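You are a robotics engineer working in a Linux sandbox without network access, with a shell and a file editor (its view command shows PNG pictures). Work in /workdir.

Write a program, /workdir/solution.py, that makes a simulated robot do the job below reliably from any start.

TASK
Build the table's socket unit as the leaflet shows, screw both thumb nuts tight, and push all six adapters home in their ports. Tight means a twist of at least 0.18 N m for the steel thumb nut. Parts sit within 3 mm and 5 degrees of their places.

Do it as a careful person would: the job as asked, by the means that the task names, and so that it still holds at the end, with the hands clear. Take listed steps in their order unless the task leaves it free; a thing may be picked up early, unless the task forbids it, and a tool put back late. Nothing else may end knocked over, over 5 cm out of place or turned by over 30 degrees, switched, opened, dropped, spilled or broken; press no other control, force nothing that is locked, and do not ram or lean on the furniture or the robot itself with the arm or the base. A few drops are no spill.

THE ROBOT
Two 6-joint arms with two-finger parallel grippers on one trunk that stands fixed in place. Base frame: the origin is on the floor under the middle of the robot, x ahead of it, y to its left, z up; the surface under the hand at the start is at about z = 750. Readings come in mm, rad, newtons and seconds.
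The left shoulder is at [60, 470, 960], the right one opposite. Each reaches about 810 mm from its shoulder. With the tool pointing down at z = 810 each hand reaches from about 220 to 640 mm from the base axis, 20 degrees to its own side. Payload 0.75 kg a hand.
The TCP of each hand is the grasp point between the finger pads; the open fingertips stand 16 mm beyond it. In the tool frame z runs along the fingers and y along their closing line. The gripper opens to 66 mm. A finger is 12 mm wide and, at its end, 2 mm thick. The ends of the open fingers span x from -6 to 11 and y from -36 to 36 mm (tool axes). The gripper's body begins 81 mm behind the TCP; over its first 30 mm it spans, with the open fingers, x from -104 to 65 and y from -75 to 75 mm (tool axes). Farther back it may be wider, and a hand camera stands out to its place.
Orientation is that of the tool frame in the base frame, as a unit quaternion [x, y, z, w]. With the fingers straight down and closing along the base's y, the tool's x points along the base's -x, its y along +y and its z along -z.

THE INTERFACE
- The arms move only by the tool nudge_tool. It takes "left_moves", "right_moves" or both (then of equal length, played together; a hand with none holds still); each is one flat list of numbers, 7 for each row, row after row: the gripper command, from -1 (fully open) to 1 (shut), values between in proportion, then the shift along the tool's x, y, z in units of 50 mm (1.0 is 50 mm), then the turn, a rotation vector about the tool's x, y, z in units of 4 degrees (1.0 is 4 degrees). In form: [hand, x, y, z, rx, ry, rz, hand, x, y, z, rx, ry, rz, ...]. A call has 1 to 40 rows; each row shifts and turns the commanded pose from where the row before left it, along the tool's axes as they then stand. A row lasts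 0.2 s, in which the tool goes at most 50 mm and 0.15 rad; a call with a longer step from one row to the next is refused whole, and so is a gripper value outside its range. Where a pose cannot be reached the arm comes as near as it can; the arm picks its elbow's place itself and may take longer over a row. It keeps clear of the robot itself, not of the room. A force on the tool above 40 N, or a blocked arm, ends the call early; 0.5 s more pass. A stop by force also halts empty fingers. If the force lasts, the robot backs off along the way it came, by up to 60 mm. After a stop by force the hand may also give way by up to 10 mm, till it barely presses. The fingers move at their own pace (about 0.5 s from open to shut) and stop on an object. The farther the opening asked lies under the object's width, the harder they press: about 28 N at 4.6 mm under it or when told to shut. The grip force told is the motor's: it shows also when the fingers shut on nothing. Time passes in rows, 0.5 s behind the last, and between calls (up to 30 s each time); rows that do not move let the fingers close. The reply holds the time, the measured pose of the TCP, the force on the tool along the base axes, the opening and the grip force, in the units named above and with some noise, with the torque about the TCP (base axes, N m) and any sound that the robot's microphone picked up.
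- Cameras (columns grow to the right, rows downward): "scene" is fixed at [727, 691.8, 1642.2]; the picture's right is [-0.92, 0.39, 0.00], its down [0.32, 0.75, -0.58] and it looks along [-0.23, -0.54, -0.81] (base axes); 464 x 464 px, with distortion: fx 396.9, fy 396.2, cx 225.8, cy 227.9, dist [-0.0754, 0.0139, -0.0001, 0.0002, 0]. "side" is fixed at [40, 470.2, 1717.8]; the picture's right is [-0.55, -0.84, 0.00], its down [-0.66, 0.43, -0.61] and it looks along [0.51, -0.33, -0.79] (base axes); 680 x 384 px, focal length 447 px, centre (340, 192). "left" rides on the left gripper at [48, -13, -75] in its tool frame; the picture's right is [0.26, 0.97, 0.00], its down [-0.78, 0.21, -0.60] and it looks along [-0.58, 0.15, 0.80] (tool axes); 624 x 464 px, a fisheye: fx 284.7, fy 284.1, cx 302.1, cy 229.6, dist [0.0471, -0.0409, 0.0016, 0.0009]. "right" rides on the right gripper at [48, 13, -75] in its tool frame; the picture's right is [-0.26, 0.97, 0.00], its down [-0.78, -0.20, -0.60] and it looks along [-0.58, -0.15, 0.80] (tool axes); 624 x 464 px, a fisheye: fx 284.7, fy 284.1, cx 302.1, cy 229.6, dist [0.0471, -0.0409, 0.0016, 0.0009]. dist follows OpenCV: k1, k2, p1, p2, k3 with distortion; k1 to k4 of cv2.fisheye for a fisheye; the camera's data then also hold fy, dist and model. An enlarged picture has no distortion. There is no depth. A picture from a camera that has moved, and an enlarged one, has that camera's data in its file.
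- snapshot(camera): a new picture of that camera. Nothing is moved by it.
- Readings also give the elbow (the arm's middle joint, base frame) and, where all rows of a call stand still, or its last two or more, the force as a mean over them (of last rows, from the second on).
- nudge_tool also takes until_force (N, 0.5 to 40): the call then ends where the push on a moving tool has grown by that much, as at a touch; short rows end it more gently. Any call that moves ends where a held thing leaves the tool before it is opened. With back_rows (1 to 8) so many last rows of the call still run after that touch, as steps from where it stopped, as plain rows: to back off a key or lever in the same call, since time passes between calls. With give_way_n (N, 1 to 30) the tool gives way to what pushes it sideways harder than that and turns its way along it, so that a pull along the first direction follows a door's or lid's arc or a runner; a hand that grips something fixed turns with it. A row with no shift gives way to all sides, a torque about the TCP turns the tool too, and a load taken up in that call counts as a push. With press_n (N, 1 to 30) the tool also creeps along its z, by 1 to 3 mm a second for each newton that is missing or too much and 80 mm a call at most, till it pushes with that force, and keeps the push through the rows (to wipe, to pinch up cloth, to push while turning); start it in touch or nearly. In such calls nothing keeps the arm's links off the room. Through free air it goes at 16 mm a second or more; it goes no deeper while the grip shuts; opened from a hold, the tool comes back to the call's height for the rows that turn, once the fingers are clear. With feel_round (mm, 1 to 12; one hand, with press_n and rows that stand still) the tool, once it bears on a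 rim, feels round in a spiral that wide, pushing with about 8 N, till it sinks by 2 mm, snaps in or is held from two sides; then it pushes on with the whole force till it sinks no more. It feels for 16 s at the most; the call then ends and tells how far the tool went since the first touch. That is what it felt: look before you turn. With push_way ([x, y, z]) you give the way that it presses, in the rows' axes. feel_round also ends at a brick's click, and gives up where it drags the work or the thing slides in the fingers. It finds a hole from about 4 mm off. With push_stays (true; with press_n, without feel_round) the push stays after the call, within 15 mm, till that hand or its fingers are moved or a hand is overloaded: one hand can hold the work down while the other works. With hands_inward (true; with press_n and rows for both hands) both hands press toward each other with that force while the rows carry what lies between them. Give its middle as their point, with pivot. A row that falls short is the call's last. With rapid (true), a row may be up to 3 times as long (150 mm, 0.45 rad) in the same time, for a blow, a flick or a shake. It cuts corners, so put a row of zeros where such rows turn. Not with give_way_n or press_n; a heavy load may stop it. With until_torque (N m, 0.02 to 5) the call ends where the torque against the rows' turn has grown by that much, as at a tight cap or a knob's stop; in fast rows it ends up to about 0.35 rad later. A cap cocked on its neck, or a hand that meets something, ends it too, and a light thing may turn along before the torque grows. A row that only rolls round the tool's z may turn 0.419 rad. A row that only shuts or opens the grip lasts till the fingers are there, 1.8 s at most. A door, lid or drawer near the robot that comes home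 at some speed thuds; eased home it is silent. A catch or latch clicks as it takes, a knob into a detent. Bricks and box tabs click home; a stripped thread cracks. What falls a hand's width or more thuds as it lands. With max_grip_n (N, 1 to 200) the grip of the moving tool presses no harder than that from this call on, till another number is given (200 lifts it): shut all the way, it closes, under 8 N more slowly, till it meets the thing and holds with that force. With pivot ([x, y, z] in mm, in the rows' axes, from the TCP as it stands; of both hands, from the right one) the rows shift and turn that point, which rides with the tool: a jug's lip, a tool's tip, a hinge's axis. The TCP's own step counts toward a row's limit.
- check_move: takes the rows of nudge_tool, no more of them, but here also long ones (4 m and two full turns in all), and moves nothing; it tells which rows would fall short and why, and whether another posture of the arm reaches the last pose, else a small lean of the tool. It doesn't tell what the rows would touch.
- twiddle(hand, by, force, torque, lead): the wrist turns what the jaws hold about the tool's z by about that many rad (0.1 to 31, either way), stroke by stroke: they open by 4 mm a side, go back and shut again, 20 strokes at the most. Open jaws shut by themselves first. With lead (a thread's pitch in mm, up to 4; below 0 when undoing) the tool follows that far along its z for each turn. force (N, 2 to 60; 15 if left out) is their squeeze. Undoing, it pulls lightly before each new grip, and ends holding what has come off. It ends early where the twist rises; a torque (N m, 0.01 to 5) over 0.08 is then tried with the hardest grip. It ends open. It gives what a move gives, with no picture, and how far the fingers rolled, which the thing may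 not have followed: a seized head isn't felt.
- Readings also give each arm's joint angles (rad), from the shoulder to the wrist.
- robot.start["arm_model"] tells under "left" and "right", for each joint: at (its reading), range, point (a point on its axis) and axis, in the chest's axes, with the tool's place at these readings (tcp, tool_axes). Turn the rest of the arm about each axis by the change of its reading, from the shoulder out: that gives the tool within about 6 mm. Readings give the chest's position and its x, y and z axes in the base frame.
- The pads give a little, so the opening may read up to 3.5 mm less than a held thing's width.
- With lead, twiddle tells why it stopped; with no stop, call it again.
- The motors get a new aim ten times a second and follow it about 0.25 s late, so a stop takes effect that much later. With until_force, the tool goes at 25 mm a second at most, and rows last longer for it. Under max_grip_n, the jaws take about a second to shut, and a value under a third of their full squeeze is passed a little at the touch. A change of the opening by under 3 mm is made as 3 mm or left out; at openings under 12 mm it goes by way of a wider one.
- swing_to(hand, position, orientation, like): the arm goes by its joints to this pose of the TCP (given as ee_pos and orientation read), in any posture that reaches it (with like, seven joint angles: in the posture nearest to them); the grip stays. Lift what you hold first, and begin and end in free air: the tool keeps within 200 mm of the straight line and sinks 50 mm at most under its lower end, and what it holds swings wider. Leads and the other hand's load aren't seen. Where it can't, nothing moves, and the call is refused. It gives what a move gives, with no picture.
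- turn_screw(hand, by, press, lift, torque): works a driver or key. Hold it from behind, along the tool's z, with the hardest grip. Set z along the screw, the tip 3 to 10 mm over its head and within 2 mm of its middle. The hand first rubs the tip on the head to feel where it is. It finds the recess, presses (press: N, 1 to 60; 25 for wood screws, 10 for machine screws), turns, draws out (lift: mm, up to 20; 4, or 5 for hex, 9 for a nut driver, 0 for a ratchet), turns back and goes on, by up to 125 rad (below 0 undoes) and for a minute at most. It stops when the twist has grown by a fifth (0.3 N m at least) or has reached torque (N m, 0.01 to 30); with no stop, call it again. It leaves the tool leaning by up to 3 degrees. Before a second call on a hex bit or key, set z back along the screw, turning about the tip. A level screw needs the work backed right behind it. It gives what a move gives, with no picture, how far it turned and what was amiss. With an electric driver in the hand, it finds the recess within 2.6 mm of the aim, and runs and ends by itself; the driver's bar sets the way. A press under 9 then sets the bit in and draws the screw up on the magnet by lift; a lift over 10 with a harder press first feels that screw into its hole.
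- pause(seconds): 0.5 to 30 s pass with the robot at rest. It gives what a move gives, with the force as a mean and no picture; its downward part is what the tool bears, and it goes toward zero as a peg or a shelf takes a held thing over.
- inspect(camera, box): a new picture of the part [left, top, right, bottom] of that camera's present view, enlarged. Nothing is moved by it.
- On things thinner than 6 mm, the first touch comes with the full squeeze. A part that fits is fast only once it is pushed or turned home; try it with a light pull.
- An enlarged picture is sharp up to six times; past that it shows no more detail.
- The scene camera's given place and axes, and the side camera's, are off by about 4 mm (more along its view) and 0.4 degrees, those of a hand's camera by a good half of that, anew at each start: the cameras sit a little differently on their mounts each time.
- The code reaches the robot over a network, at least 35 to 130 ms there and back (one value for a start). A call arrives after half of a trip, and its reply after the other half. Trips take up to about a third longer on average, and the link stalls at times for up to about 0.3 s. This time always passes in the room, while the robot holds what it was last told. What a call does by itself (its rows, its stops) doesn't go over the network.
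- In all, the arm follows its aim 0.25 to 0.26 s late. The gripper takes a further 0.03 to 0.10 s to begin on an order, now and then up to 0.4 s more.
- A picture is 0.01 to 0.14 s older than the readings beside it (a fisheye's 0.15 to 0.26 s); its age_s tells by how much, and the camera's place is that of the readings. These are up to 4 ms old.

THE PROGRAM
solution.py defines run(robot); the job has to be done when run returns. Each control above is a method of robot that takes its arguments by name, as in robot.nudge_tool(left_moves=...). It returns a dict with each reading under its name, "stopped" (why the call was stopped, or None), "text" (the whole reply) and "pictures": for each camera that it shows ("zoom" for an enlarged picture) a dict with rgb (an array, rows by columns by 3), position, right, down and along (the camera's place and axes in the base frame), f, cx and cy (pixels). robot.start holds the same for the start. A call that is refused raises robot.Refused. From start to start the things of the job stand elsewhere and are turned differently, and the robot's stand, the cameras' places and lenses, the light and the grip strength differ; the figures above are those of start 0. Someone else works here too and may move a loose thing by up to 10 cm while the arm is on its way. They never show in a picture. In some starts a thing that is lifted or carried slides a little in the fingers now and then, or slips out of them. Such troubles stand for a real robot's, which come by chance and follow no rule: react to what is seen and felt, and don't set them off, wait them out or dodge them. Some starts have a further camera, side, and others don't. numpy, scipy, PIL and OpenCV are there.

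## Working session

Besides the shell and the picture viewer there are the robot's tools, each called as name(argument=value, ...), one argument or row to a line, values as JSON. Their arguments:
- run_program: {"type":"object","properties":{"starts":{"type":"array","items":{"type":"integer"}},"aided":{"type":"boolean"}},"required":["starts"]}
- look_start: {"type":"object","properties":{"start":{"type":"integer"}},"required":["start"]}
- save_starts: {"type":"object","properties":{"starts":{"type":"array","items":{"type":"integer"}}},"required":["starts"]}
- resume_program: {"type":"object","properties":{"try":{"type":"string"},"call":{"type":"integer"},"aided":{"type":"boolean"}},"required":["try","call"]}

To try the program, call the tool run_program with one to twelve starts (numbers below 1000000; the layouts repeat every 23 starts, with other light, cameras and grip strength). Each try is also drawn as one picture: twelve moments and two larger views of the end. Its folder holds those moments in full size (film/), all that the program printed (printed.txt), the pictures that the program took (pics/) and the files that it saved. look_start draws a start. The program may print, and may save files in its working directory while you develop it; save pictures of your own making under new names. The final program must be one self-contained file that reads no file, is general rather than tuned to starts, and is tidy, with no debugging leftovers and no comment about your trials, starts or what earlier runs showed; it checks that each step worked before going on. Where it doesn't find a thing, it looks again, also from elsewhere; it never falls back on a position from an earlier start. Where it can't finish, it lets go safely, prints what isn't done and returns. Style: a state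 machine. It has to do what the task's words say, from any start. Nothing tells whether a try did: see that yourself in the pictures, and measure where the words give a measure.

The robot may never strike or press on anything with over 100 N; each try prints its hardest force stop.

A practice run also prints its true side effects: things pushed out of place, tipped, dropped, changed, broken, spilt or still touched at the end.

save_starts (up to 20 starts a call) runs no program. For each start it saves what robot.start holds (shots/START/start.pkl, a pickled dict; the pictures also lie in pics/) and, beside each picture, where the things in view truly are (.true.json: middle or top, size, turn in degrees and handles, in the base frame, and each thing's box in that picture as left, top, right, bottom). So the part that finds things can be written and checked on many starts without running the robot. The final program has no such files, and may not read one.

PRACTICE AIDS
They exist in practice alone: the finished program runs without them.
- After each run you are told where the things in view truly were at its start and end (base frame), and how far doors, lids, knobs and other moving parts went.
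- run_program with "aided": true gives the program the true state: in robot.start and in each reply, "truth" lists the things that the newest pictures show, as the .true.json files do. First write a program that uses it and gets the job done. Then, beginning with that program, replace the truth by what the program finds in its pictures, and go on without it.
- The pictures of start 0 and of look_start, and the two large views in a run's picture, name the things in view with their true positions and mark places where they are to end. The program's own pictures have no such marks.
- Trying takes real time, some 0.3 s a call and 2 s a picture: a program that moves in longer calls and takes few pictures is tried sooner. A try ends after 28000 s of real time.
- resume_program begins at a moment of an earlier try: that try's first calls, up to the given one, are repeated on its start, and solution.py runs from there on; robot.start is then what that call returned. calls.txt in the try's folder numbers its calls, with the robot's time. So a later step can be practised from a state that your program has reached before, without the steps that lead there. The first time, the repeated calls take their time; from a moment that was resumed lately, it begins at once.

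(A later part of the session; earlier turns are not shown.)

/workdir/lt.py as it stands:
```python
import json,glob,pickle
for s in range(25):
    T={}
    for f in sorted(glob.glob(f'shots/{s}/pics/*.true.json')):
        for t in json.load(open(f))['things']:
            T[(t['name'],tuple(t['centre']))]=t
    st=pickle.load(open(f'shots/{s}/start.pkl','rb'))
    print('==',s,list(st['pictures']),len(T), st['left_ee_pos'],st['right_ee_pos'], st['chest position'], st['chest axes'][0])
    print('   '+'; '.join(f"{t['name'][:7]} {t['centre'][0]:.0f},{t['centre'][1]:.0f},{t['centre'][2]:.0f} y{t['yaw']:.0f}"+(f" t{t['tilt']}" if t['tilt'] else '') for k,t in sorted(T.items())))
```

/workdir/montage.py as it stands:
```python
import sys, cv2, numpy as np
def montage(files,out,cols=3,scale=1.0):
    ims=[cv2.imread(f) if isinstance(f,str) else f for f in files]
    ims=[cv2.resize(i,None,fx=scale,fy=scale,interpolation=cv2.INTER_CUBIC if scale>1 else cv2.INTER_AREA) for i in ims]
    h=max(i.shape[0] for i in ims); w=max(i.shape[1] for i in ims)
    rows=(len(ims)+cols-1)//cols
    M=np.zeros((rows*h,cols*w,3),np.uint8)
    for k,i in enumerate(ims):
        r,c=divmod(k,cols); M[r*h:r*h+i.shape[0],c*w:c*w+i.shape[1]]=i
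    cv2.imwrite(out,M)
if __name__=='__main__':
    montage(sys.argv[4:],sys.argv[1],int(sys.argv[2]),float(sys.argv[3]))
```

View /workdir/v/m.png

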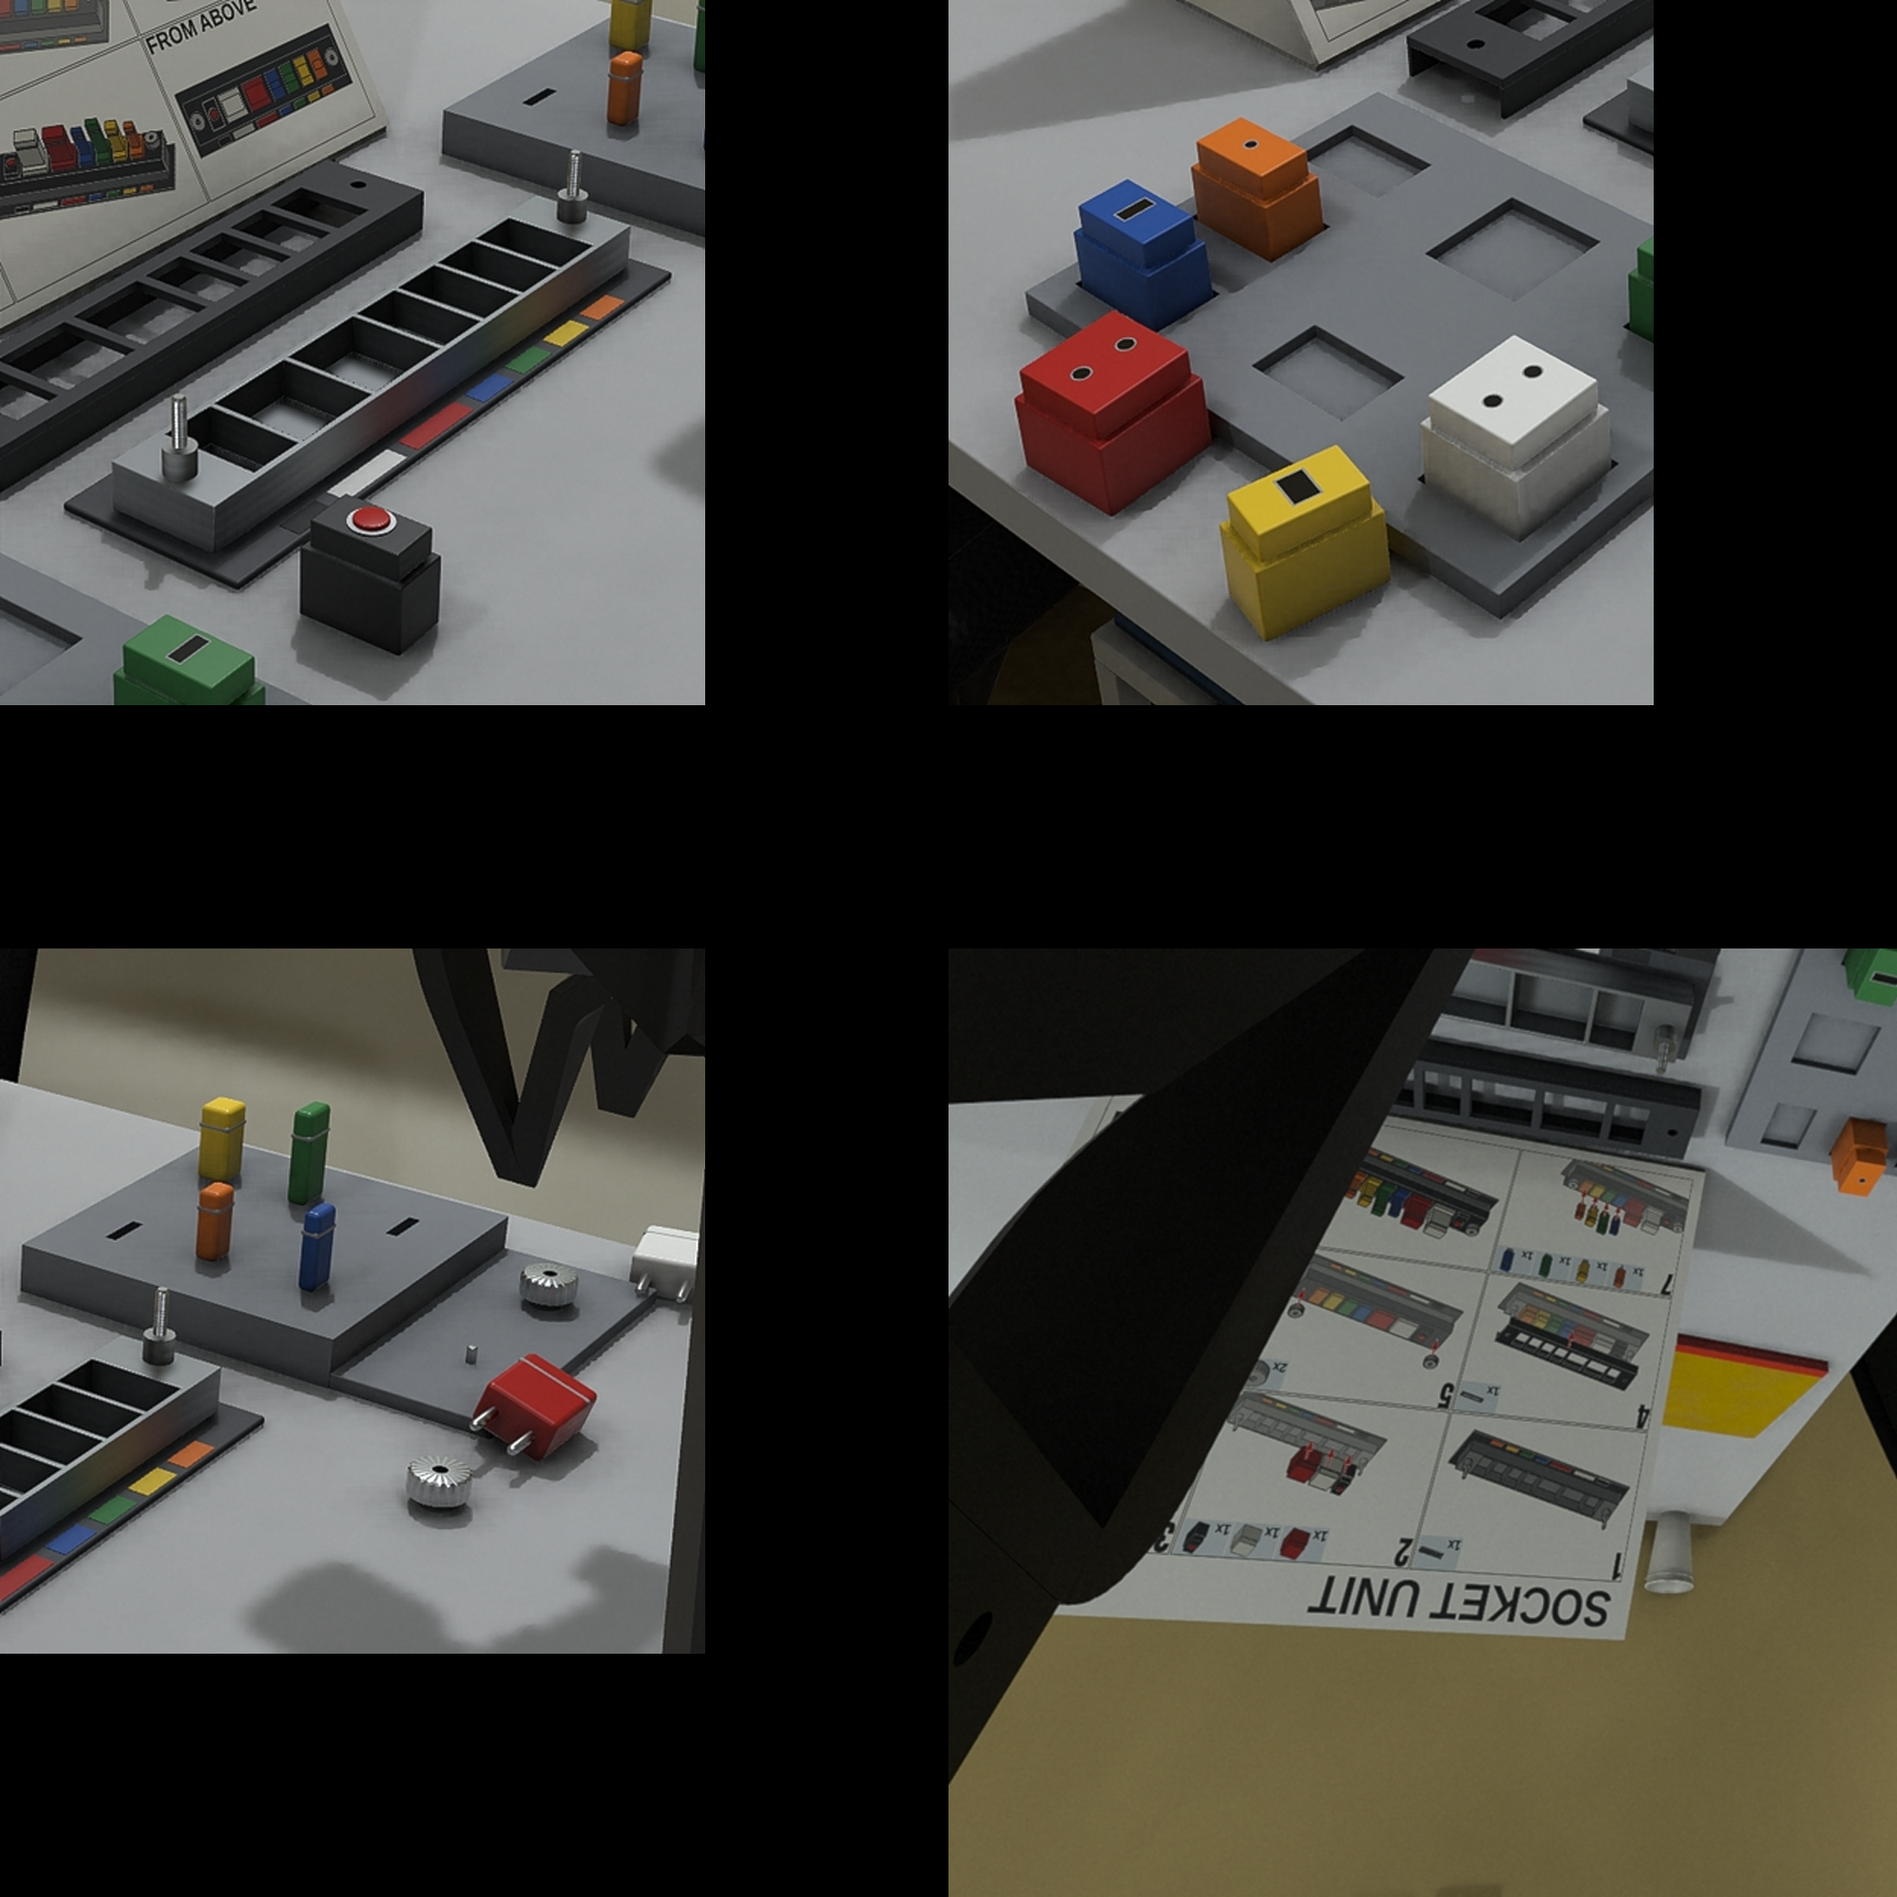

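```bash
cd /workdir
python3 - <<'E'
import pickle, numpy as np
for s in range(0,23,2):
    st=pickle.load(open(f'shots/{s}/start.pkl','rb'))
    m=st['arm_model']
    P=np.array(m['left']['point']); Q=np.array(m['right']['point'])
    print(s,P[1],Q[1],np.linalg.norm(P[3]-P[1]).round(1),np.linalg.norm(P[5]-P[3]).round(1),np.linalg.norm(P[5]-m['left']['tcp']).round(1))
    for c,p in st['pictures'].items():
        if c in('scene','side'): print('    ',c,p['position'],p['along'],p['f'],p['rgb'].shape,p.get('model'))
        elif c=='left': print('    ',c,p['f'],p['cx'],p['cy'],p['dist'],p['rgb'].shape)
E
```

```text
0 [ 60. 470.   0.] [  60. -470.    0.] 305.9 300.0 199.7
     scene [ 727.   691.8 1642.2] [-0.2301 -0.5354 -0.8126] 396.9 (464, 464, 3) radial
     left 284.7 302.1 229.6 [ 0.0471 -0.0409  0.0016  0.0009] (464, 624, 3)
     side [  40.   470.2 1717.8] [ 0.5111 -0.3334 -0.7922] 447.3 (384, 680, 3) None
2 [ 60. 470.   0.] [  60. -470.    0.] 305.8 300.0 199.8
     scene [ -50.3 -502.2 1975.1] [ 0.4082  0.4353 -0.8024] 584.2 (464, 464, 3) radial
     left 284.7 302.1 229.6 [ 0.0471 -0.0409  0.0016  0.0009] (464, 624, 3)
     side [ 108.3  761.  1975. ] [ 0.2987 -0.4885 -0.8199] 527.5 (384, 680, 3) None
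4 [ 60. 470.   0.] [  60. -470.    0.] 305.9 300.0 199.7
     scene [  37.4  654.5 1280.9] [ 0.5539 -0.6959 -0.4571] 521.1 (464, 464, 3) radial
     left 284.7 302.1 229.6 [ 0.0471 -0.0409  0.0016  0.0009] (464, 624, 3)
     side [-137.   495.8 1898.4] [ 0.4838 -0.4474 -0.7522] 527.5 (384, 680, 3) None
6 [ 60. 470.   0.] [  60. -470.    0.] 305.9 299.9 199.7
     scene [ -46.4 -581.  1946.2] [ 0.4315  0.4348 -0.7904] 584.2 (464, 464, 3) radial
     left 284.7 302.1 229.6 [ 0.0471 -0.0409  0.0016  0.0009] (464, 624, 3)
     side [  52.5  402.  1671.3] [ 0.4717 -0.384  -0.7937] 442.3 (384, 680, 3) None
8 [ 60. 470.   0.] [  60. -470.    0.] 305.9 300.1 199.7
     scene [ 250.   780.1 1417.7] [ 0.281  -0.7306 -0.6224] 395.3 (464, 464, 3) radial
     left 284.7 302.1 229.6 [ 0.0471 -0.0409  0.0016  0.0009] (464, 624, 3)
     side [ 865.3  704.1 1417.7] [-0.4338 -0.6511 -0.6228] 400.3 (384, 680, 3) None
10 [ 60. 470.   0.] [  60. -470.    0.] 305.9 299.9 199.7
     scene [ 125.1  746.  1386.4] [ 0.4558 -0.6978 -0.5526] 505.4 (464, 464, 3) radial
     left 284.7 302.1 229.6 [ 0.0471 -0.0409  0.0016  0.0009] (464, 624, 3)
     side [-141.3 1348.  1745.7] [ 0.3573 -0.7856 -0.5052] 527.5 (384, 680, 3) None
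12 [ 60. 470.   0.] [  60. -470.    0.] 305.8 300.0 199.7
     scene [ 243.1 -692.5 1442.3] [ 0.2111  0.7557 -0.6199] 460.4 (464, 464, 3) radial
     left 284.7 302.1 229.6 [ 0.0471 -0.0409  0.0016  0.0009] (464, 624, 3)
     side [1088.   466.1 1442.3] [-0.662  -0.3717 -0.6508] 424.7 (384, 680, 3) None
14 [ 60. 470.   0.] [  60. -470.    0.] 305.9 300.0 199.7
     scene [ 316.8  877.5 1383.6] [ 0.2322 -0.7816 -0.579 ] 459.7 (464, 464, 3) radial
     left 284.7 302.1 229.6 [ 0.0471 -0.0409  0.0016  0.0009] (464, 624, 3)
     side [  47.2  723.1 1937.7] [ 0.3587 -0.4837 -0.7983] 527.5 (384, 680, 3) None
16 [ 60. 470.   0.] [  60. -470.    0.] 305.8 299.9 199.7
     scene [  18.8  826.7 1213.6] [ 0.5134 -0.765  -0.3887] 522.5 (464, 464, 3) radial
     left 284.7 302.1 229.6 [ 0.0471 -0.0409  0.0016  0.0009] (464, 624, 3)
     side [ 151.1 -732.8 1484.8] [ 0.3243  0.6933 -0.6436] 421.8 (384, 680, 3) None
18 [ 60. 470.   0.] [  60. -470.    0.] 305.8 300.0 199.7
     scene [ 155.3  716.8 1465.5] [ 0.452  -0.6416 -0.6197] 492.9 (464, 464, 3) radial
     left 284.7 302.1 229.6 [ 0.0471 -0.0409  0.0016  0.0009] (464, 624, 3)
     side [ 801.7 -740.6 1465.4] [-0.3079  0.6756 -0.6699] 394.2 (384, 680, 3) None
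20 [ 60. 470.   0.] [  60. -470.    0.] 305.9 299.9 199.7
     scene [ 652.2 1051.9 1614.6] [-0.1107 -0.8067 -0.5805] 584.2 (464, 464, 3) radial
     left 284.7 302.1 229.6 [ 0.0471 -0.0409  0.0016  0.0009] (464, 624, 3)
     side [-184.3  872.2 1614.6] [ 0.4548 -0.6917 -0.5609] 527.5 (384, 680, 3) None
22 [ 60. 470.   0.] [  60. -470.    0.] 305.8 300.0 199.7
     scene [ 904.8  685.1 1397.5] [-0.4664 -0.6304 -0.6205] 458.7 (464, 464, 3) radial
     left 284.7 302.1 229.6 [ 0.0471 -0.0409  0.0016  0.0009] (464, 624, 3)
     side [ 102.6  134.  1786.6] [ 0.408  -0.1273 -0.9041] 527.5 (384, 680, 3) None
```

```bash
cd /workdir; cat > solution.py <<'E'
import numpy as np, os, sys, time
from scipy.spatial.transform import Rotation as Rot
def pose(r,h):
    T=np.eye(4); T[:3,:3]=Rot.from_quat(r[h+'_orientation']).as_matrix(); T[:3,3]=r[h+'_ee_pos']; return T
def run(robot):
    print(os.getcwd(), sys.version, os.cpu_count(), os.path.exists('/workdir/montage.py'))
    r=robot.start; h='left'
    def show(tag,r):
        T=pose(r,h); print(tag, r['time_s'], np.round(T[:3,3],1), np.round(np.degrees(Rot.from_matrix(T[:3,:3]@np.diag([-1,1,-1])).as_rotvec()),2), r[h+'_wrist_force'], r[h+'_joint angles'], r['stopped'])
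    show('start',r)
    for i in range(3):
        r=robot.nudge_tool(left_moves=[-1,0,0,0,0,0,0]); show('zero',r)
    r=robot.nudge_tool(left_moves=[-1,-.5,0,0,0,0,0]*6); show('fwd150',r)
    for i in range(3):
        r=robot.nudge_tool(left_moves=[-1,0,0,0,0,0,0]); show('zero',r)
    r=robot.nudge_tool(left_moves=[-1,0,0,.5,0,0,0]*6); show('down150',r)
    for i in range(3):
        r=robot.nudge_tool(left_moves=[-1,0,0,0,0,0,0]); show('zero',r)
    for ax in range(3):
      for sg in (1,-1):
        for i in range(8):
            row=[-1,0,0,0,0,0,0]; row[1+ax]=sg*0.02
            r=robot.nudge_tool(left_moves=row); show(f'ax{ax} {sg}',r)
    r=robot.pause(seconds=3); show('pause',r)
    r=robot.check_move(left_moves=[-1,-6,0,0,0,0,0]); print(r['text'])
E
```

```text
(no output)
```

run_program(
  starts=[0],
)

```text
start 0: the program ran to its end; ended at 53 s after 61 calls; force stops 0; side effects: none; picture: runs/005_start0/film.png
truly, at the start (base frame, mm): switch module middle [385.0, 196.0, 772.0], turned -82.0 degrees; mains module middle [420.0, 395.0, 776.0], turned -90.0 degrees; mains module middle [707.0, 337.0, 771.0], turned 57.0 degrees; data module middle [600.0, 410.0, 776.0], turned -90.0 degrees; video module middle [380.0, 91.0, 771.0], turned -82.0 degrees; network module middle [786.0, 457.0, 771.0], turned 148.0 degrees; audio module middle [600.0, 355.0, 776.0], turned -90.0 degrees; socket hood middle [610.0, 58.0, 760.0], turned -88.0 degrees; charger middle [693.0, -234.0, 761.0], turned -162.0 degrees; charger middle [708.0, -343.0, 761.0], turned 84.0 degrees; memory stick middle [500.0, -205.0, 790.0], turned -90.0 degrees; video receiver middle [555.0, -295.0, 795.0], turned -90.0 degrees; network adapter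 middle [605.0, -295.0, 788.0], turned -90.0 degrees; audio receiver middle [555.0, -205.0, 786.0], turned -90.0 degrees; steel thumb nut middle [456.0, -369.0, 758.0], turned 175.0 degrees; steel thumb nut middle [420.0, -290.0, 766.0], turned -90.0 degrees
truly, at the end (base frame, mm): switch module middle [385.0, 196.0, 772.0], turned -82.0 degrees; mains module middle [420.0, 395.0, 776.0], turned -90.0 degrees; mains module middle [707.0, 337.0, 771.0], turned 57.0 degrees; data module middle [600.0, 410.0, 776.0], turned -90.0 degrees; video module middle [380.0, 91.0, 771.0], turned -82.0 degrees; network module middle [786.0, 457.0, 771.0], turned 148.0 degrees; audio module middle [600.0, 355.0, 776.0], turned -90.0 degrees; socket hood middle [610.0, 58.0, 760.0], turned -88.0 degrees; charger middle [693.0, -234.0, 761.0], turned -162.0 degrees; charger middle [708.0, -343.0, 761.0], turned 84.0 degrees; memory stick middle [500.0, -205.0, 790.0], turned -90.0 degrees; video receiver middle [555.0, -295.0, 795.0], turned -90.0 degrees; network adapter middle [605.0, -295.0, 788.0], turned -90.0 degrees; audio receiver middle [555.0, -205.0, 786.0], turned -90.0 degrees; steel thumb nut middle [456.0, -369.0, 758.0], turned 175.0 degrees; steel thumb nut middle [420.0, -290.0, 766.0], turned -90.0 degrees
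8 125.3 920.9] [ 0.92  0.8  -0.23] [-3.9, 4.4, -2.8] [0.775, 0.534, 0.0, 1.262, 0.0, 1.367, 0.77] None
ax1 -1 35.6 [412.  123.5 923.9] [ 0.69  0.57 -0.34] [-7.6, 7.4, -3.4] [0.778, 0.534, 0.0, 1.251, 0.0, 1.372, 0.773] None
ax1 -1 36.5 [411.8 122.8 924.4] [ 0.57  0.57 -0.23] [-8.2, 7.3, -2.4] [0.778, 0.534, 0.0, 1.25, 0.0, 1.372, 0.773] None
ax2 1 37.2 [411.8 122.7 924.4] [ 0.57  0.57 -0.34] [-5.6, 4.3, -0.3] [0.778, 0.534, 0.0, 1.25, 0.0, 1.372, 0.773] None
ax2 1 38.0 [411.9 122.6 924.4] [ 0.57  0.57 -0.34] [-4.3, 4.1, 1.1] [0.778, 0.536, 0.0, 1.25, 0.0, 1.372, 0.773] None
ax2 1 38.9 [412.1 122.4 924.3] [ 0.57  0.46 -0.34] [-2.4, 3.0, 2.1] [0.778, 0.536, 0.0, 1.25, 0.0, 1.37, 0.773] None
ax2 1 39.6 [412.1 122.3 924.3] [ 0.46  0.46 -0.34] [-1.7, 1.9, 2.0] [0.78, 0.536, 0.0, 1.25, 0.0, 1.37, 0.773] None
ax2 1 40.5 [412.4 121.8 924. ] [ 0.34  0.34 -0.34] [-1.3, 2.2, 3.6] [0.78, 0.536, 0.0, 1.25, 0.0, 1.368, 0.775] None
ax2 1 41.2 [412.7 121.4 923.8] [ 0.34  0.34 -0.34] [0.5, 1.2, 4.2] [0.78, 0.536, 0.0, 1.25, 0.0, 1.365, 0.775] None
ax2 1 42.0 [412.5 121.4 922.9] [ 0.34  0.23 -0.23] [2.4, -1.3, 3.9] [0.78, 0.536, 0.0, 1.253, 0.0, 1.36, 0.775] None
ax2 1 42.8 [412.6 121.  921.4] [ 0.46  0.34 -0.23] [-0.1, 1.2, 3.7] [0.78, 0.539, 0.0, 1.253, 0.0, 1.358, 0.775] None
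ax2 -1 43.6 [412.3 121.6 920.6] [ 0.34  0.34 -0.34] [-1.4, 0.8, 2.6] [0.78, 0.539, 0.0, 1.257, 0.0, 1.358, 0.775] None
ax2 -1 44.5 [412.2 121.5 920.5] [ 0.34  0.34 -0.34] [-4.9, 4.5, 0.3] [0.78, 0.539, 0.0, 1.257, 0.0, 1.358, 0.775] None
ax2 -1 45.2 [412.1 121.6 920.5] [ 0.46  0.34 -0.34] [-5.4, 6.0, -0.7] [0.78, 0.539, 0.0, 1.257, 0.0, 1.358, 0.775] None
ax2 -1 46.0 [411.9 121.8 920.6] [ 0.46  0.46 -0.34] [-4.0, 3.8, -1.3] [0.78, 0.539, 0.0, 1.255, 0.0, 1.36, 0.775] None
ax2 -1 46.9 [411.9 121.7 921.8] [ 0.57  0.46 -0.34] [-8.0, 9.1, -2.6] [0.78, 0.539, 0.0, 1.251, 0.0, 1.365, 0.775] None
ax2 -1 47.6 [411.7 121.9 921.9] [ 0.69  0.57 -0.34] [-6.9, 6.6, -2.4] [0.78, 0.539, 0.0, 1.251, 0.0, 1.367, 0.775] None
ax2 -1 48.5 [411.6 122.  922.3] [ 0.69  0.57 -0.34] [-7.9, 6.5, -2.9] [0.78, 0.539, 0.0, 1.25, 0.0, 1.37, 0.775] None
ax2 -1 49.3 [411.5 122.  922.4] [ 0.69  0.69 -0.23] [-6.8, 7.2, -3.1] [0.78, 0.539, 0.0, 1.25, 0.0, 1.372, 0.775] None
pause 52.9 [411.7 121.8 923. ] [ 0.69  0.57 -0.23] [-4.4, 4.9, -2.2] [0.78, 0.539, 0.0, 1.246, 0.0, 1.372, 0.775] None
left hand would fall short: row 1 (row 1: the arm is stretched; short by 190.0 mm and 0.0 rad; no clear posture reaches the last pose from here)
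```

```bash
cd /workdir; head -42 runs/005_start0/printed.txt | cut -c1-150
```

```text
/workdir/runs/005_start0 3.13.15 (main, Aug  5 2026, 12:25:43) [GCC 15.3.0] 2 True
start 0.0 [ 262.8  120.4 1076.3] [ 0.69  0.34 -0.23] [-0.4, -0.1, 0.5] [1.045, 0.166, 0.0, 1.304, 0.0, 1.686, 1.04] None
zero 0.8 [ 262.8  120.4 1076.3] [ 0.69  0.34 -0.23] [0.7, -0.6, -0.3] [1.045, 0.166, 0.0, 1.304, 0.0, 1.686, 1.04] None
zero 1.6 [ 262.8  120.4 1076.3] [ 0.69  0.34 -0.23] [0.2, 0.1, 0.1] [1.045, 0.166, 0.0, 1.304, 0.0, 1.686, 1.04] None
zero 2.4 [ 262.8  120.4 1076.3] [ 0.69  0.34 -0.23] [0.4, -0.5, -0.5] [1.045, 0.166, 0.0, 1.304, 0.0, 1.686, 1.04] None
fwd150 4.2 [ 411.1  121.2 1074.6] [ 0.57  0.57 -0.11] [-11.5, 11.1, -8.1] [0.782, 0.576, 0.0, 0.672, 0.0, 1.908, 0.78] None
zero 5.0 [ 411.6  120.7 1075.9] [ 0.34  0.34 -0.11] [-12.2, 11.8, -7.8] [0.782, 0.578, 0.0, 0.663, 0.0, 1.911, 0.778] None
zero 5.8 [ 411.6  120.7 1075.9] [ 0.34  0.34 -0.11] [-12.0, 13.2, -7.2] [0.782, 0.578, 0.0, 0.663, 0.0, 1.911, 0.778] None
zero 6.6 [ 411.7  120.7 1075.9] [ 0.34  0.34 -0.11] [-11.3, 11.4, -7.4] [0.782, 0.579, 0.0, 0.661, 0.0, 1.911, 0.778] None
down150 8.4 [411.5 120.7 923.4] [ 0.92  0.92 -0.23] [7.2, -7.4, 0.8] [0.782, 0.545, 0.0, 1.236, 0.0, 1.382, 0.778] None
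zero 9.2 [411.7 120.5 923.1] [ 0.8   0.8  -0.23] [6.3, -6.7, 2.4] [0.782, 0.545, 0.0, 1.237, 0.0, 1.381, 0.778] None
zero 10.0 [411.7 120.5 923. ] [ 0.8   0.8  -0.23] [5.1, -6.0, 2.1] [0.782, 0.545, 0.0, 1.237, 0.0, 1.379, 0.778] None
zero 10.8 [411.7 120.6 923. ] [ 0.8   0.8  -0.23] [5.9, -5.3, 1.8] [0.782, 0.545, 0.0, 1.237, 0.0, 1.379, 0.778] None
ax0 1 11.6 [411.6 120.6 922.9] [ 0.8   0.8  -0.23] [5.2, -4.7, 1.7] [0.782, 0.545, 0.0, 1.237, 0.0, 1.379, 0.778] None
ax0 1 12.4 [410.9 121.2 921.5] [ 0.92  0.92 -0.23] [8.7, -8.0, 1.2] [0.782, 0.545, 0.0, 1.243, 0.0, 1.377, 0.778] None
ax0 1 13.2 [409.9 121.5 920.1] [ 1.03  1.03 -0.23] [10.1, -8.2, 0.8] [0.784, 0.545, 0.0, 1.248, 0.0, 1.375, 0.778] None
ax0 1 14.0 [409.  121.9 918.4] [ 1.15  1.15 -0.23] [10.4, -9.5, 0.9] [0.784, 0.545, 0.0, 1.255, 0.0, 1.372, 0.778] None
ax0 1 14.8 [407.6 121.4 917.5] [ 1.26  1.26 -0.34] [11.5, -9.6, -0.6] [0.787, 0.545, 0.0, 1.257, 0.0, 1.37, 0.782] None
ax0 1 15.6 [406.6 122.1 916. ] [ 1.37  1.37 -0.23] [12.5, -12.7, -0.6] [0.787, 0.545, 0.0, 1.264, 0.0, 1.37, 0.782] None
ax0 1 16.4 [404.9 122.1 916.1] [ 1.37  1.37 -0.23] [12.4, -12.5, -0.9] [0.789, 0.541, 0.0, 1.267, 0.0, 1.368, 0.784] None
ax0 1 17.2 [404.4 122.3 915.8] [ 1.49  1.37 -0.34] [13.9, -12.4, -0.8] [0.791, 0.539, 0.0, 1.271, 0.0, 1.367, 0.784] None
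ax0 -1 18.0 [404.4 122.3 915.9] [ 1.49  1.37 -0.34] [10.2, -9.6, -2.1] [0.791, 0.539, 0.0, 1.272, 0.0, 1.367, 0.784] None
ax0 -1 18.8 [404.3 122.3 916.1] [ 1.37  1.37 -0.34] [3.9, -3.7, -3.8] [0.791, 0.539, 0.0, 1.272, 0.0, 1.367, 0.784] None
ax0 -1 19.6 [404.4 122.3 916.3] [ 1.37  1.37 -0.34] [-0.8, -0.1, -5.1] [0.791, 0.538, 0.0, 1.272, 0.0, 1.367, 0.784] None
ax0 -1 20.4 [405.4 121.5 917.8] [ 1.26  1.26 -0.34] [-2.4, 1.7, -4.1] [0.791, 0.538, 0.0, 1.267, 0.0, 1.367, 0.784] None
ax0 -1 21.2 [405.6 121.4 918.2] [ 1.26  1.15 -0.34] [-2.7, 2.2, -4.1] [0.789, 0.538, 0.0, 1.267, 0.0, 1.367, 0.784] None
ax0 -1 22.0 [407.2 121.  920.6] [ 1.03  0.92 -0.23] [-4.4, 4.0, -3.0] [0.789, 0.538, 0.0, 1.258, 0.0, 1.37, 0.784] None
ax0 -1 22.8 [408.3 121.5 921.1] [ 0.92  0.92 -0.23] [-6.3, 5.3, -3.3] [0.785, 0.538, 0.0, 1.257, 0.0, 1.37, 0.782] None
ax0 -1 23.6 [409.1 120.8 922.7] [ 0.8   0.69 -0.23] [-6.7, 6.2, -2.9] [0.785, 0.538, 0.0, 1.251, 0.0, 1.372, 0.782] None
ax1 1 24.4 [409.7 121.5 922.7] [ 0.8   0.69 -0.23] [-3.1, 3.3, -1.2] [0.784, 0.538, 0.0, 1.251, 0.0, 1.372, 0.778] None
ax1 1 25.2 [410.1 121.9 922.8] [ 0.8   0.69 -0.23] [1.5, -2.2, -0.6] [0.784, 0.538, 0.0, 1.251, 0.0, 1.372, 0.778] None
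ax1 1 26.0 [411.1 122.7 923.1] [ 0.8   0.69 -0.23] [4.7, -5.1, 0.9] [0.78, 0.538, 0.0, 1.251, 0.0, 1.372, 0.777] None
ax1 1 26.8 [410.8 123.7 922. ] [ 0.92  0.92 -0.23] [8.2, -7.9, 2.3] [0.778, 0.538, 0.0, 1.255, 0.0, 1.372, 0.775] None
ax1 1 27.6 [410.8 123.9 922. ] [ 0.92  0.92 -0.23] [8.0, -7.6, 1.5] [0.778, 0.538, 0.0, 1.255, 0.0, 1.372, 0.775] None
ax1 1 28.4 [410.7 125.7 919.6] [ 1.15  1.15 -0.23] [8.7, -8.9, 0.7] [0.777, 0.538, 0.0, 1.262, 0.0, 1.368, 0.771] None
ax1 1 29.2 [411.2 126.9 919. ] [ 1.15  1.15 -0.23] [10.2, -9.8, 0.7] [0.773, 0.536, 0.0, 1.265, 0.0, 1.368, 0.77] None
ax1 1 30.0 [410.2 128.2 917.4] [ 1.26  1.26 -0.23] [11.7, -12.4, 1.0] [0.773, 0.536, 0.0, 1.272, 0.0, 1.367, 0.77] None
ax1 -1 30.8 [410.2 128.3 917.5] [ 1.26  1.26 -0.23] [7.8, -8.8, 0.4] [0.773, 0.536, 0.0, 1.272, 0.0, 1.367, 0.77] None
ax1 -1 31.6 [410.2 128.3 917.6] [ 1.26  1.26 -0.23] [5.9, -5.5, -2.2] [0.773, 0.536, 0.0, 1.272, 0.0, 1.367, 0.77] None
ax1 -1 32.4 [410.9 127.7 918.1] [ 1.15  1.26 -0.23] [-2.7, 2.9, -4.5] [0.773, 0.536, 0.0, 1.271, 0.0, 1.367, 0.77] None
ax1 -1 33.2 [411.5 126.9 919.5] [ 1.03  1.03 -0.23] [-4.3, 4.0, -3.3] [0.773, 0.536, 0.0, 1.267, 0.0, 1.365, 0.77] None
ax1 -1 34.0 [411.9 126.1 921. ] [ 0.92  0.8  -0.23] [-5.1, 5.3, -3.7] [0.773, 0.534, 0.0, 1.262, 0.0, 1.367, 0.77] None
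```

```bash
mkdir -p /workdir/dev; cd /workdir; cat > dev/dl.py <<'E'
"""development helpers"""
import numpy as np, pickle, cv2
from scipy.spatial.transform import Rotation as Rot
np.set_printoptions(suppress=True,linewidth=170,precision=3)
def rv(v): return Rot.from_rotvec(v).as_matrix()
def lg(R): return Rot.from_matrix(R).as_rotvec()
def T_(R=np.eye(3),p=(0,0,0)):
    T=np.eye(4); T[:3,:3]=R; T[:3,3]=p; return T
def inv(T): return T_(T[:3,:3].T,-T[:3,:3].T@T[:3,3])
def Rz(a): return rv([0,0,a])
def Ry(a): return rv([0,a,0])
def Rx(a): return rv([a,0,0])
DOWN=np.diag([-1.,1,-1])
rad=np.radians
def toolR(yaw,tilt): 
    "yaw: direction of tool -x; tilt>0 points fingers toward that direction"
    return Rz(rad(yaw))@Ry(-rad(tilt))@DOWN
SH={'left':np.array([60,470,960.]),'right':np.array([60,-470,960.])}
SG={'left':-1,'right':1}
L1=np.hypot(300,60); A1=np.arctan2(60,300); L2=300.; L3=199.7
def fk(h,q,all=False):
    s=SG[h]
    R1=Rz(s*q[0]); R2=R1@Ry(q[1]); e=SH[h]+R2@[60,0,300]; R3=R2@Ry(q[2]); w=e+R3@[0,0,L2]
    R4=R3@Rz(s*q[3]); R5=R4@Ry(q[4]); R6=R5@Rz(s*q[5])
    T=T_(R6,w+R6@[0,0,L3])
    if all: return T,[SH[h],SH[h],e,w,w,w],[s*R1[:,2],R1[:,1],R1[:,1],s*R3[:,2],R4[:,1],s*R5[:,2]]
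    return T
def jac(h,q):
    T,P,A=fk(h,q,True)
    return np.array([np.r_[np.cross(a,T[:3,3]-p),a] for p,a in zip(P,A)]).T
def ik(h,T,flip=False):
    s=SG[h]; w=T[:3,3]-T[:3,2]*L3-SH[h]
    az=np.arctan2(w[1],w[0]); d=np.linalg.norm(w)
    if d>L1+L2: return None
    b=np.arccos((d*d-L1*L1-L2*L2)/(2*L1*L2))
    up=np.arctan2(np.hypot(w[0],w[1]),w[2])-np.arctan2(L2*np.sin(b),L1+L2*np.cos(b))
    q1=up-A1; q2=b+A1
    M=(Rz(az)@Ry(q1+q2)).T@T[:3,:3]
    sg=-1 if flip else 1
    q4=sg*np.arccos(np.clip(M[2,2],-1,1)); q3=np.arctan2(sg*M[1,2],sg*M[0,2]); q5=np.arctan2(sg*M[2,1],-sg*M[2,0])
    return np.array([s*az,q1,q2,s*q3,q4,s*q5])
def pose(r,h): return T_(Rot.from_quat(r[h+'_orientation']).as_matrix(),r[h+'_ee_pos'])
def joints(r,h): return np.delete(np.array(r[h+'_joint angles']),2)
class Bot:
    def __init__(s,robot):
        s.robot=robot; s.r=robot.start; s.cmd={h:pose(s.r,h) for h in SH}; s.g={h:-1. for h in SH}; s.log=[]; s.pics=[]
    def rows(s,h,T,v=30,w=0.1,n=None):
        A=s.cmd[h]; D=inv(A)@T; a=lg(D[:3,:3])
        n=n or max(1,int(np.ceil(max(np.linalg.norm(D[:3,3])/v,np.linalg.norm(a)/w))))
        out=[];prev=np.eye(4)
        for i in range(1,n+1):
            N=T_(rv(a*i/n),D[:3,3]*i/n); E=inv(prev)@N; prev=N
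            out.append([s.g[h],*(E[:3,3]/50),*(lg(E[:3,:3])/rad(4))])
        return out
    def go(s,h,T,v=30,w=0.1,n=None,hold=0,**kw):
        rows=s.rows(h,T,v,w,n)+[[s.g[h],0,0,0,0,0,0]]*hold
        for i in range(0,len(rows),40):
            s.r=s.robot.nudge_tool(**{h+'_moves':[float(x) for r in rows[i:i+40] for x in r]},**kw)
            if s.r['stopped']: print('STOP',s.r['stopped']); break
        s.cmd[h]=T.copy(); s.note(h); return s.r
    def note(s,h): s.log.append((h,s.cmd[h].copy(),{k:v for k,v in s.r.items() if k!='pictures'}))
    def grip(s,h,g,**kw):
        s.g[h]=g; s.r=s.robot.nudge_tool(**{h+'_moves':[g,0,0,0,0,0,0]},**kw); return s.r
    def snap(s,c,box=None):
        p=s.robot.snapshot(camera=c)['pictures'][c] if box is None else s.robot.inspect(camera=c,box=[int(b) for b in box])['pictures']['zoom']
        s.pics.append((c,p,{k:v for k,v in s.r.items() if k!='pictures'})); return p
    def save(s): pickle.dump({'log':s.log,'pics':s.pics},open('data.pkl','wb'))
def project(p,X):
    X=np.atleast_2d(X)-p['position']; x=X@p['right']; y=X@p['down']; z=X@p['along']
    m=p.get('model'); k=p.get('dist')
    if m=='fisheye':
        r=np.hypot(x,y)+1e-9; t=np.arctan2(r,z); t2=t*t; d=t*(1+t2*(k[0]+t2*(k[1]+t2*(k[2]+t2*k[3])))); u,v=x/r*d,y/r*d
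    else:
        u,v=x/z,y/z
        if m:
            r2=u*u+v*v; g=1+r2*(k[0]+r2*(k[1]+r2*k[4])); u,v=u*g+2*k[2]*u*v+k[3]*(r2+2*u*u),v*g+k[2]*(r2+2*v*v)+2*k[3]*u*v
    return np.c_[p['cx']+p['f']*u,p['cy']+p.get('fy',p['f'])*v]
E
cat > solution.py <<'E'
import sys; sys.path.insert(0,'/workdir/dev')
from dl import *
def run(robot):
    b=Bot(robot)
    for h in SH: print(h,joints(b.r,h),ik(h,pose(b.r,h)),fk(h,joints(b.r,h))[:3,3],b.r[h+'_ee_pos'])
    # the hands look at each other
    b.go('left',T_(toolR(0,0),[400,120,930]))
    b.go('right',T_(toolR(90,55),[400,-110,900]))
    b.snap('right',[190,90,430,330]); b.snap('right')
    b.go('left',T_(toolR(90,0),[400,120,930]))
    b.snap('right',[190,90,430,330]); b.snap('right')
    b.grip('left',1); b.snap('right',[190,90,430,330]); b.snap('left'); b.grip('left',-1)
    b.go('left',T_(toolR(-90,0),[400,120,930]))
    b.snap('right',[190,90,430,330])
    b.go('right',T_(toolR(0,0),[350,-200,1000]))
    for yaw,tilt,p in [(0,0,[470,130,900]),(-90,0,[525,220,870]),(-90,20,[525,140,850]),(-90,35,[525,60,850]),(-45,10,[500,170,860]),(0,0,[560,220,860]),(0,0,[560,380,860]),(0,0,[430,380,860])]:
        T=T_(toolR(yaw,tilt),p); print(ik('left',T))
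        b.go('left',T,hold=2); b.snap('left'); b.snap('left',[180,60,430,310])
    b.go('left',T_(toolR(0,0),[350,300,1000]))
    for yaw,tilt,p in [(0,0,[470,-120,900]),(90,10,[525,-130,870]),(0,0,[480,-250,880]),(90,0,[540,-330,880]),(0,0,[410,-330,830]),(20,30,[670,-270,850])]:
        T=T_(toolR(yaw,tilt),p); print(ik('right',T))
        b.go('right',T,hold=2); b.snap('right'); b.snap('right',[180,60,430,310])
    b.save()
E
```

```text
(no output)
```

run_program(
  starts=[0],
)

```text
start 0: the program ran to its end; ended at 73 s after 57 calls; force stops 0; side effects: none; picture: runs/006_start0/film.png
truly, at the start (base frame, mm): switch module middle [385.0, 196.0, 772.0], turned -82.0 degrees; mains module middle [420.0, 395.0, 776.0], turned -90.0 degrees; mains module middle [707.0, 337.0, 771.0], turned 57.0 degrees; data module middle [600.0, 410.0, 776.0], turned -90.0 degrees; video module middle [380.0, 91.0, 771.0], turned -82.0 degrees; network module middle [786.0, 457.0, 771.0], turned 148.0 degrees; audio module middle [600.0, 355.0, 776.0], turned -90.0 degrees; socket hood middle [610.0, 58.0, 760.0], turned -88.0 degrees; charger middle [693.0, -234.0, 761.0], turned -162.0 degrees; charger middle [708.0, -343.0, 761.0], turned 84.0 degrees; memory stick middle [500.0, -205.0, 790.0], turned -90.0 degrees; video receiver middle [555.0, -295.0, 795.0], turned -90.0 degrees; network adapter middle [605.0, -295.0, 788.0], turned -90.0 degrees; audio receiver middle [555.0, -205.0, 786.0], turned -90.0 degrees; steel thumb nut middle [456.0, -369.0, 758.0], turned 175.0 degrees; steel thumb nut middle [420.0, -290.0, 766.0], turned -90.0 degrees
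truly, at the end (base frame, mm): switch module middle [385.0, 196.0, 772.0], turned -82.0 degrees; mains module middle [420.0, 395.0, 776.0], turned -90.0 degrees; mains module middle [707.0, 337.0, 771.0], turned 57.0 degrees; data module middle [600.0, 410.0, 776.0], turned -90.0 degrees; video module middle [380.0, 91.0, 771.0], turned -82.0 degrees; network module middle [786.0, 457.0, 771.0], turned 148.0 degrees; audio module middle [600.0, 355.0, 776.0], turned -90.0 degrees; socket hood middle [610.0, 58.0, 760.0], turned -88.0 degrees; charger middle [693.0, -234.0, 761.0], turned -162.0 degrees; charger middle [708.0, -343.0, 761.0], turned 84.0 degrees; memory stick middle [500.0, -205.0, 790.0], turned -90.0 degrees; video receiver middle [555.0, -295.0, 795.0], turned -90.0 degrees; network adapter middle [605.0, -295.0, 788.0], turned -90.0 degrees; audio receiver middle [555.0, -205.0, 786.0], turned -90.0 degrees; steel thumb nut middle [456.0, -369.0, 758.0], turned 175.0 degrees; steel thumb nut middle [420.0, -290.0, 766.0], turned -90.0 degrees
left [1.045 0.166 1.304 0.    1.686 1.04 ] [ 1.046  0.165  1.307 -0.001  1.684  1.041] [ 262.943  120.27  1076.47 ] [262.8, 120.4, 1076.3]
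right [0.888 0.182 1.414 0.    1.56  0.883] [ 0.888  0.18   1.416 -0.     1.558  0.884] [ 318.907 -151.657 1036.946] [318.8, -151.8, 1037.1]
[ 0.692  0.691  1.058 -0.     1.392  0.692]
[ 0.493  0.7    1.145 -0.     1.297 -1.077]
[ 0.513  0.76   1.145  0.344  1.085 -1.197]
[ 0.566  0.862  1.035  0.621  0.984 -1.288]
[ 0.585  0.611  1.352  0.041  1.008 -0.219]
[ 0.464  0.844  0.91  -0.     1.387  0.464]
[ 0.178  0.639  1.29  -0.     1.212  0.178]
[ 0.239  0.265  1.925 -0.     0.952  0.239]
[0.707 0.719 1.008 0.    1.415 0.707]
[ 0.581  0.824  0.924  0.151  1.3   -1.024]
[0.483 0.502 1.461 0.    1.179 0.483]
[ 0.284  0.587  1.313  0.     1.242 -1.287]
[0.381 0.317 1.969 0.    0.856 0.381]
[ 0.311  0.813  1.096  0.029  0.709 -0.055]
```

```bash
cd /workdir; cat > dev/show.py <<'E'
import sys,pickle,cv2; sys.path.insert(0,'/workdir')
from montage import montage
d=pickle.load(open(sys.argv[1]+'/data.pkl','rb'))
ims=[]
for i in sys.argv[4:]:
    im=d['pics'][int(i)][1]['rgb'][:,:,::-1].copy(); cv2.putText(im,i,(5,20),0,0.7,(0,255,255),2); ims.append(im)
montage(ims,'/workdir/v/m.png',int(sys.argv[2]),float(sys.argv[3]))
E
python3 dev/show.py runs/006_start0 3 0.8 0 1 2 4 5 6
```

```text
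(no output)
```

View /workdir/v/m.png

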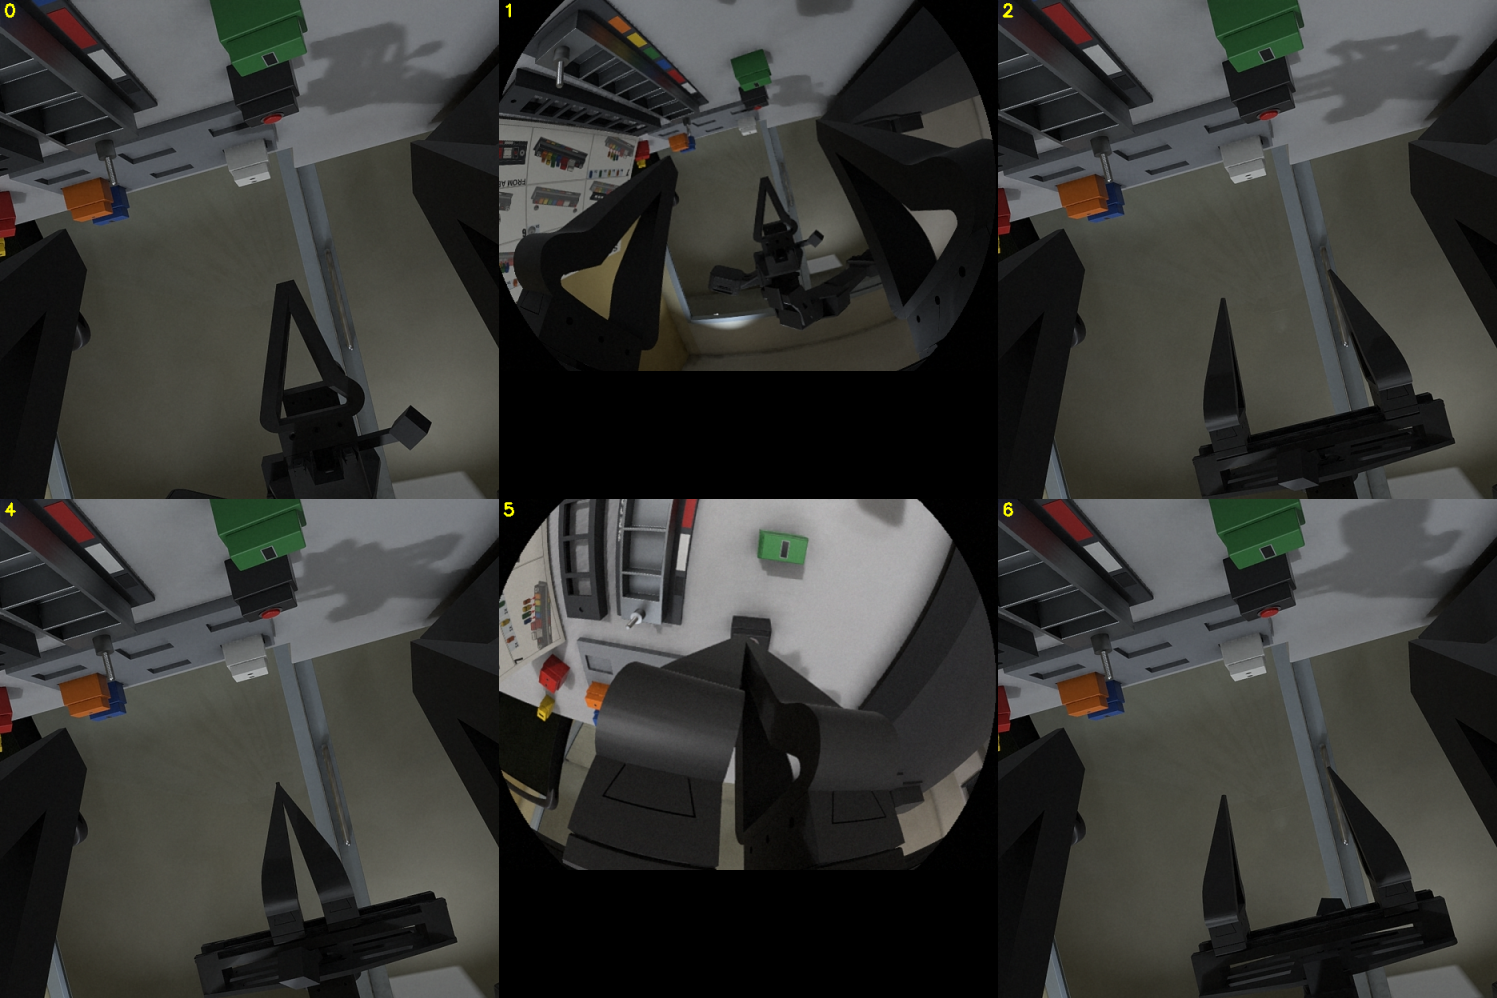

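```bash
cd /workdir; python3 dev/show.py runs/006_start0 3 1.0 8 10 12 14 18 20
```

```text
(no output)
```

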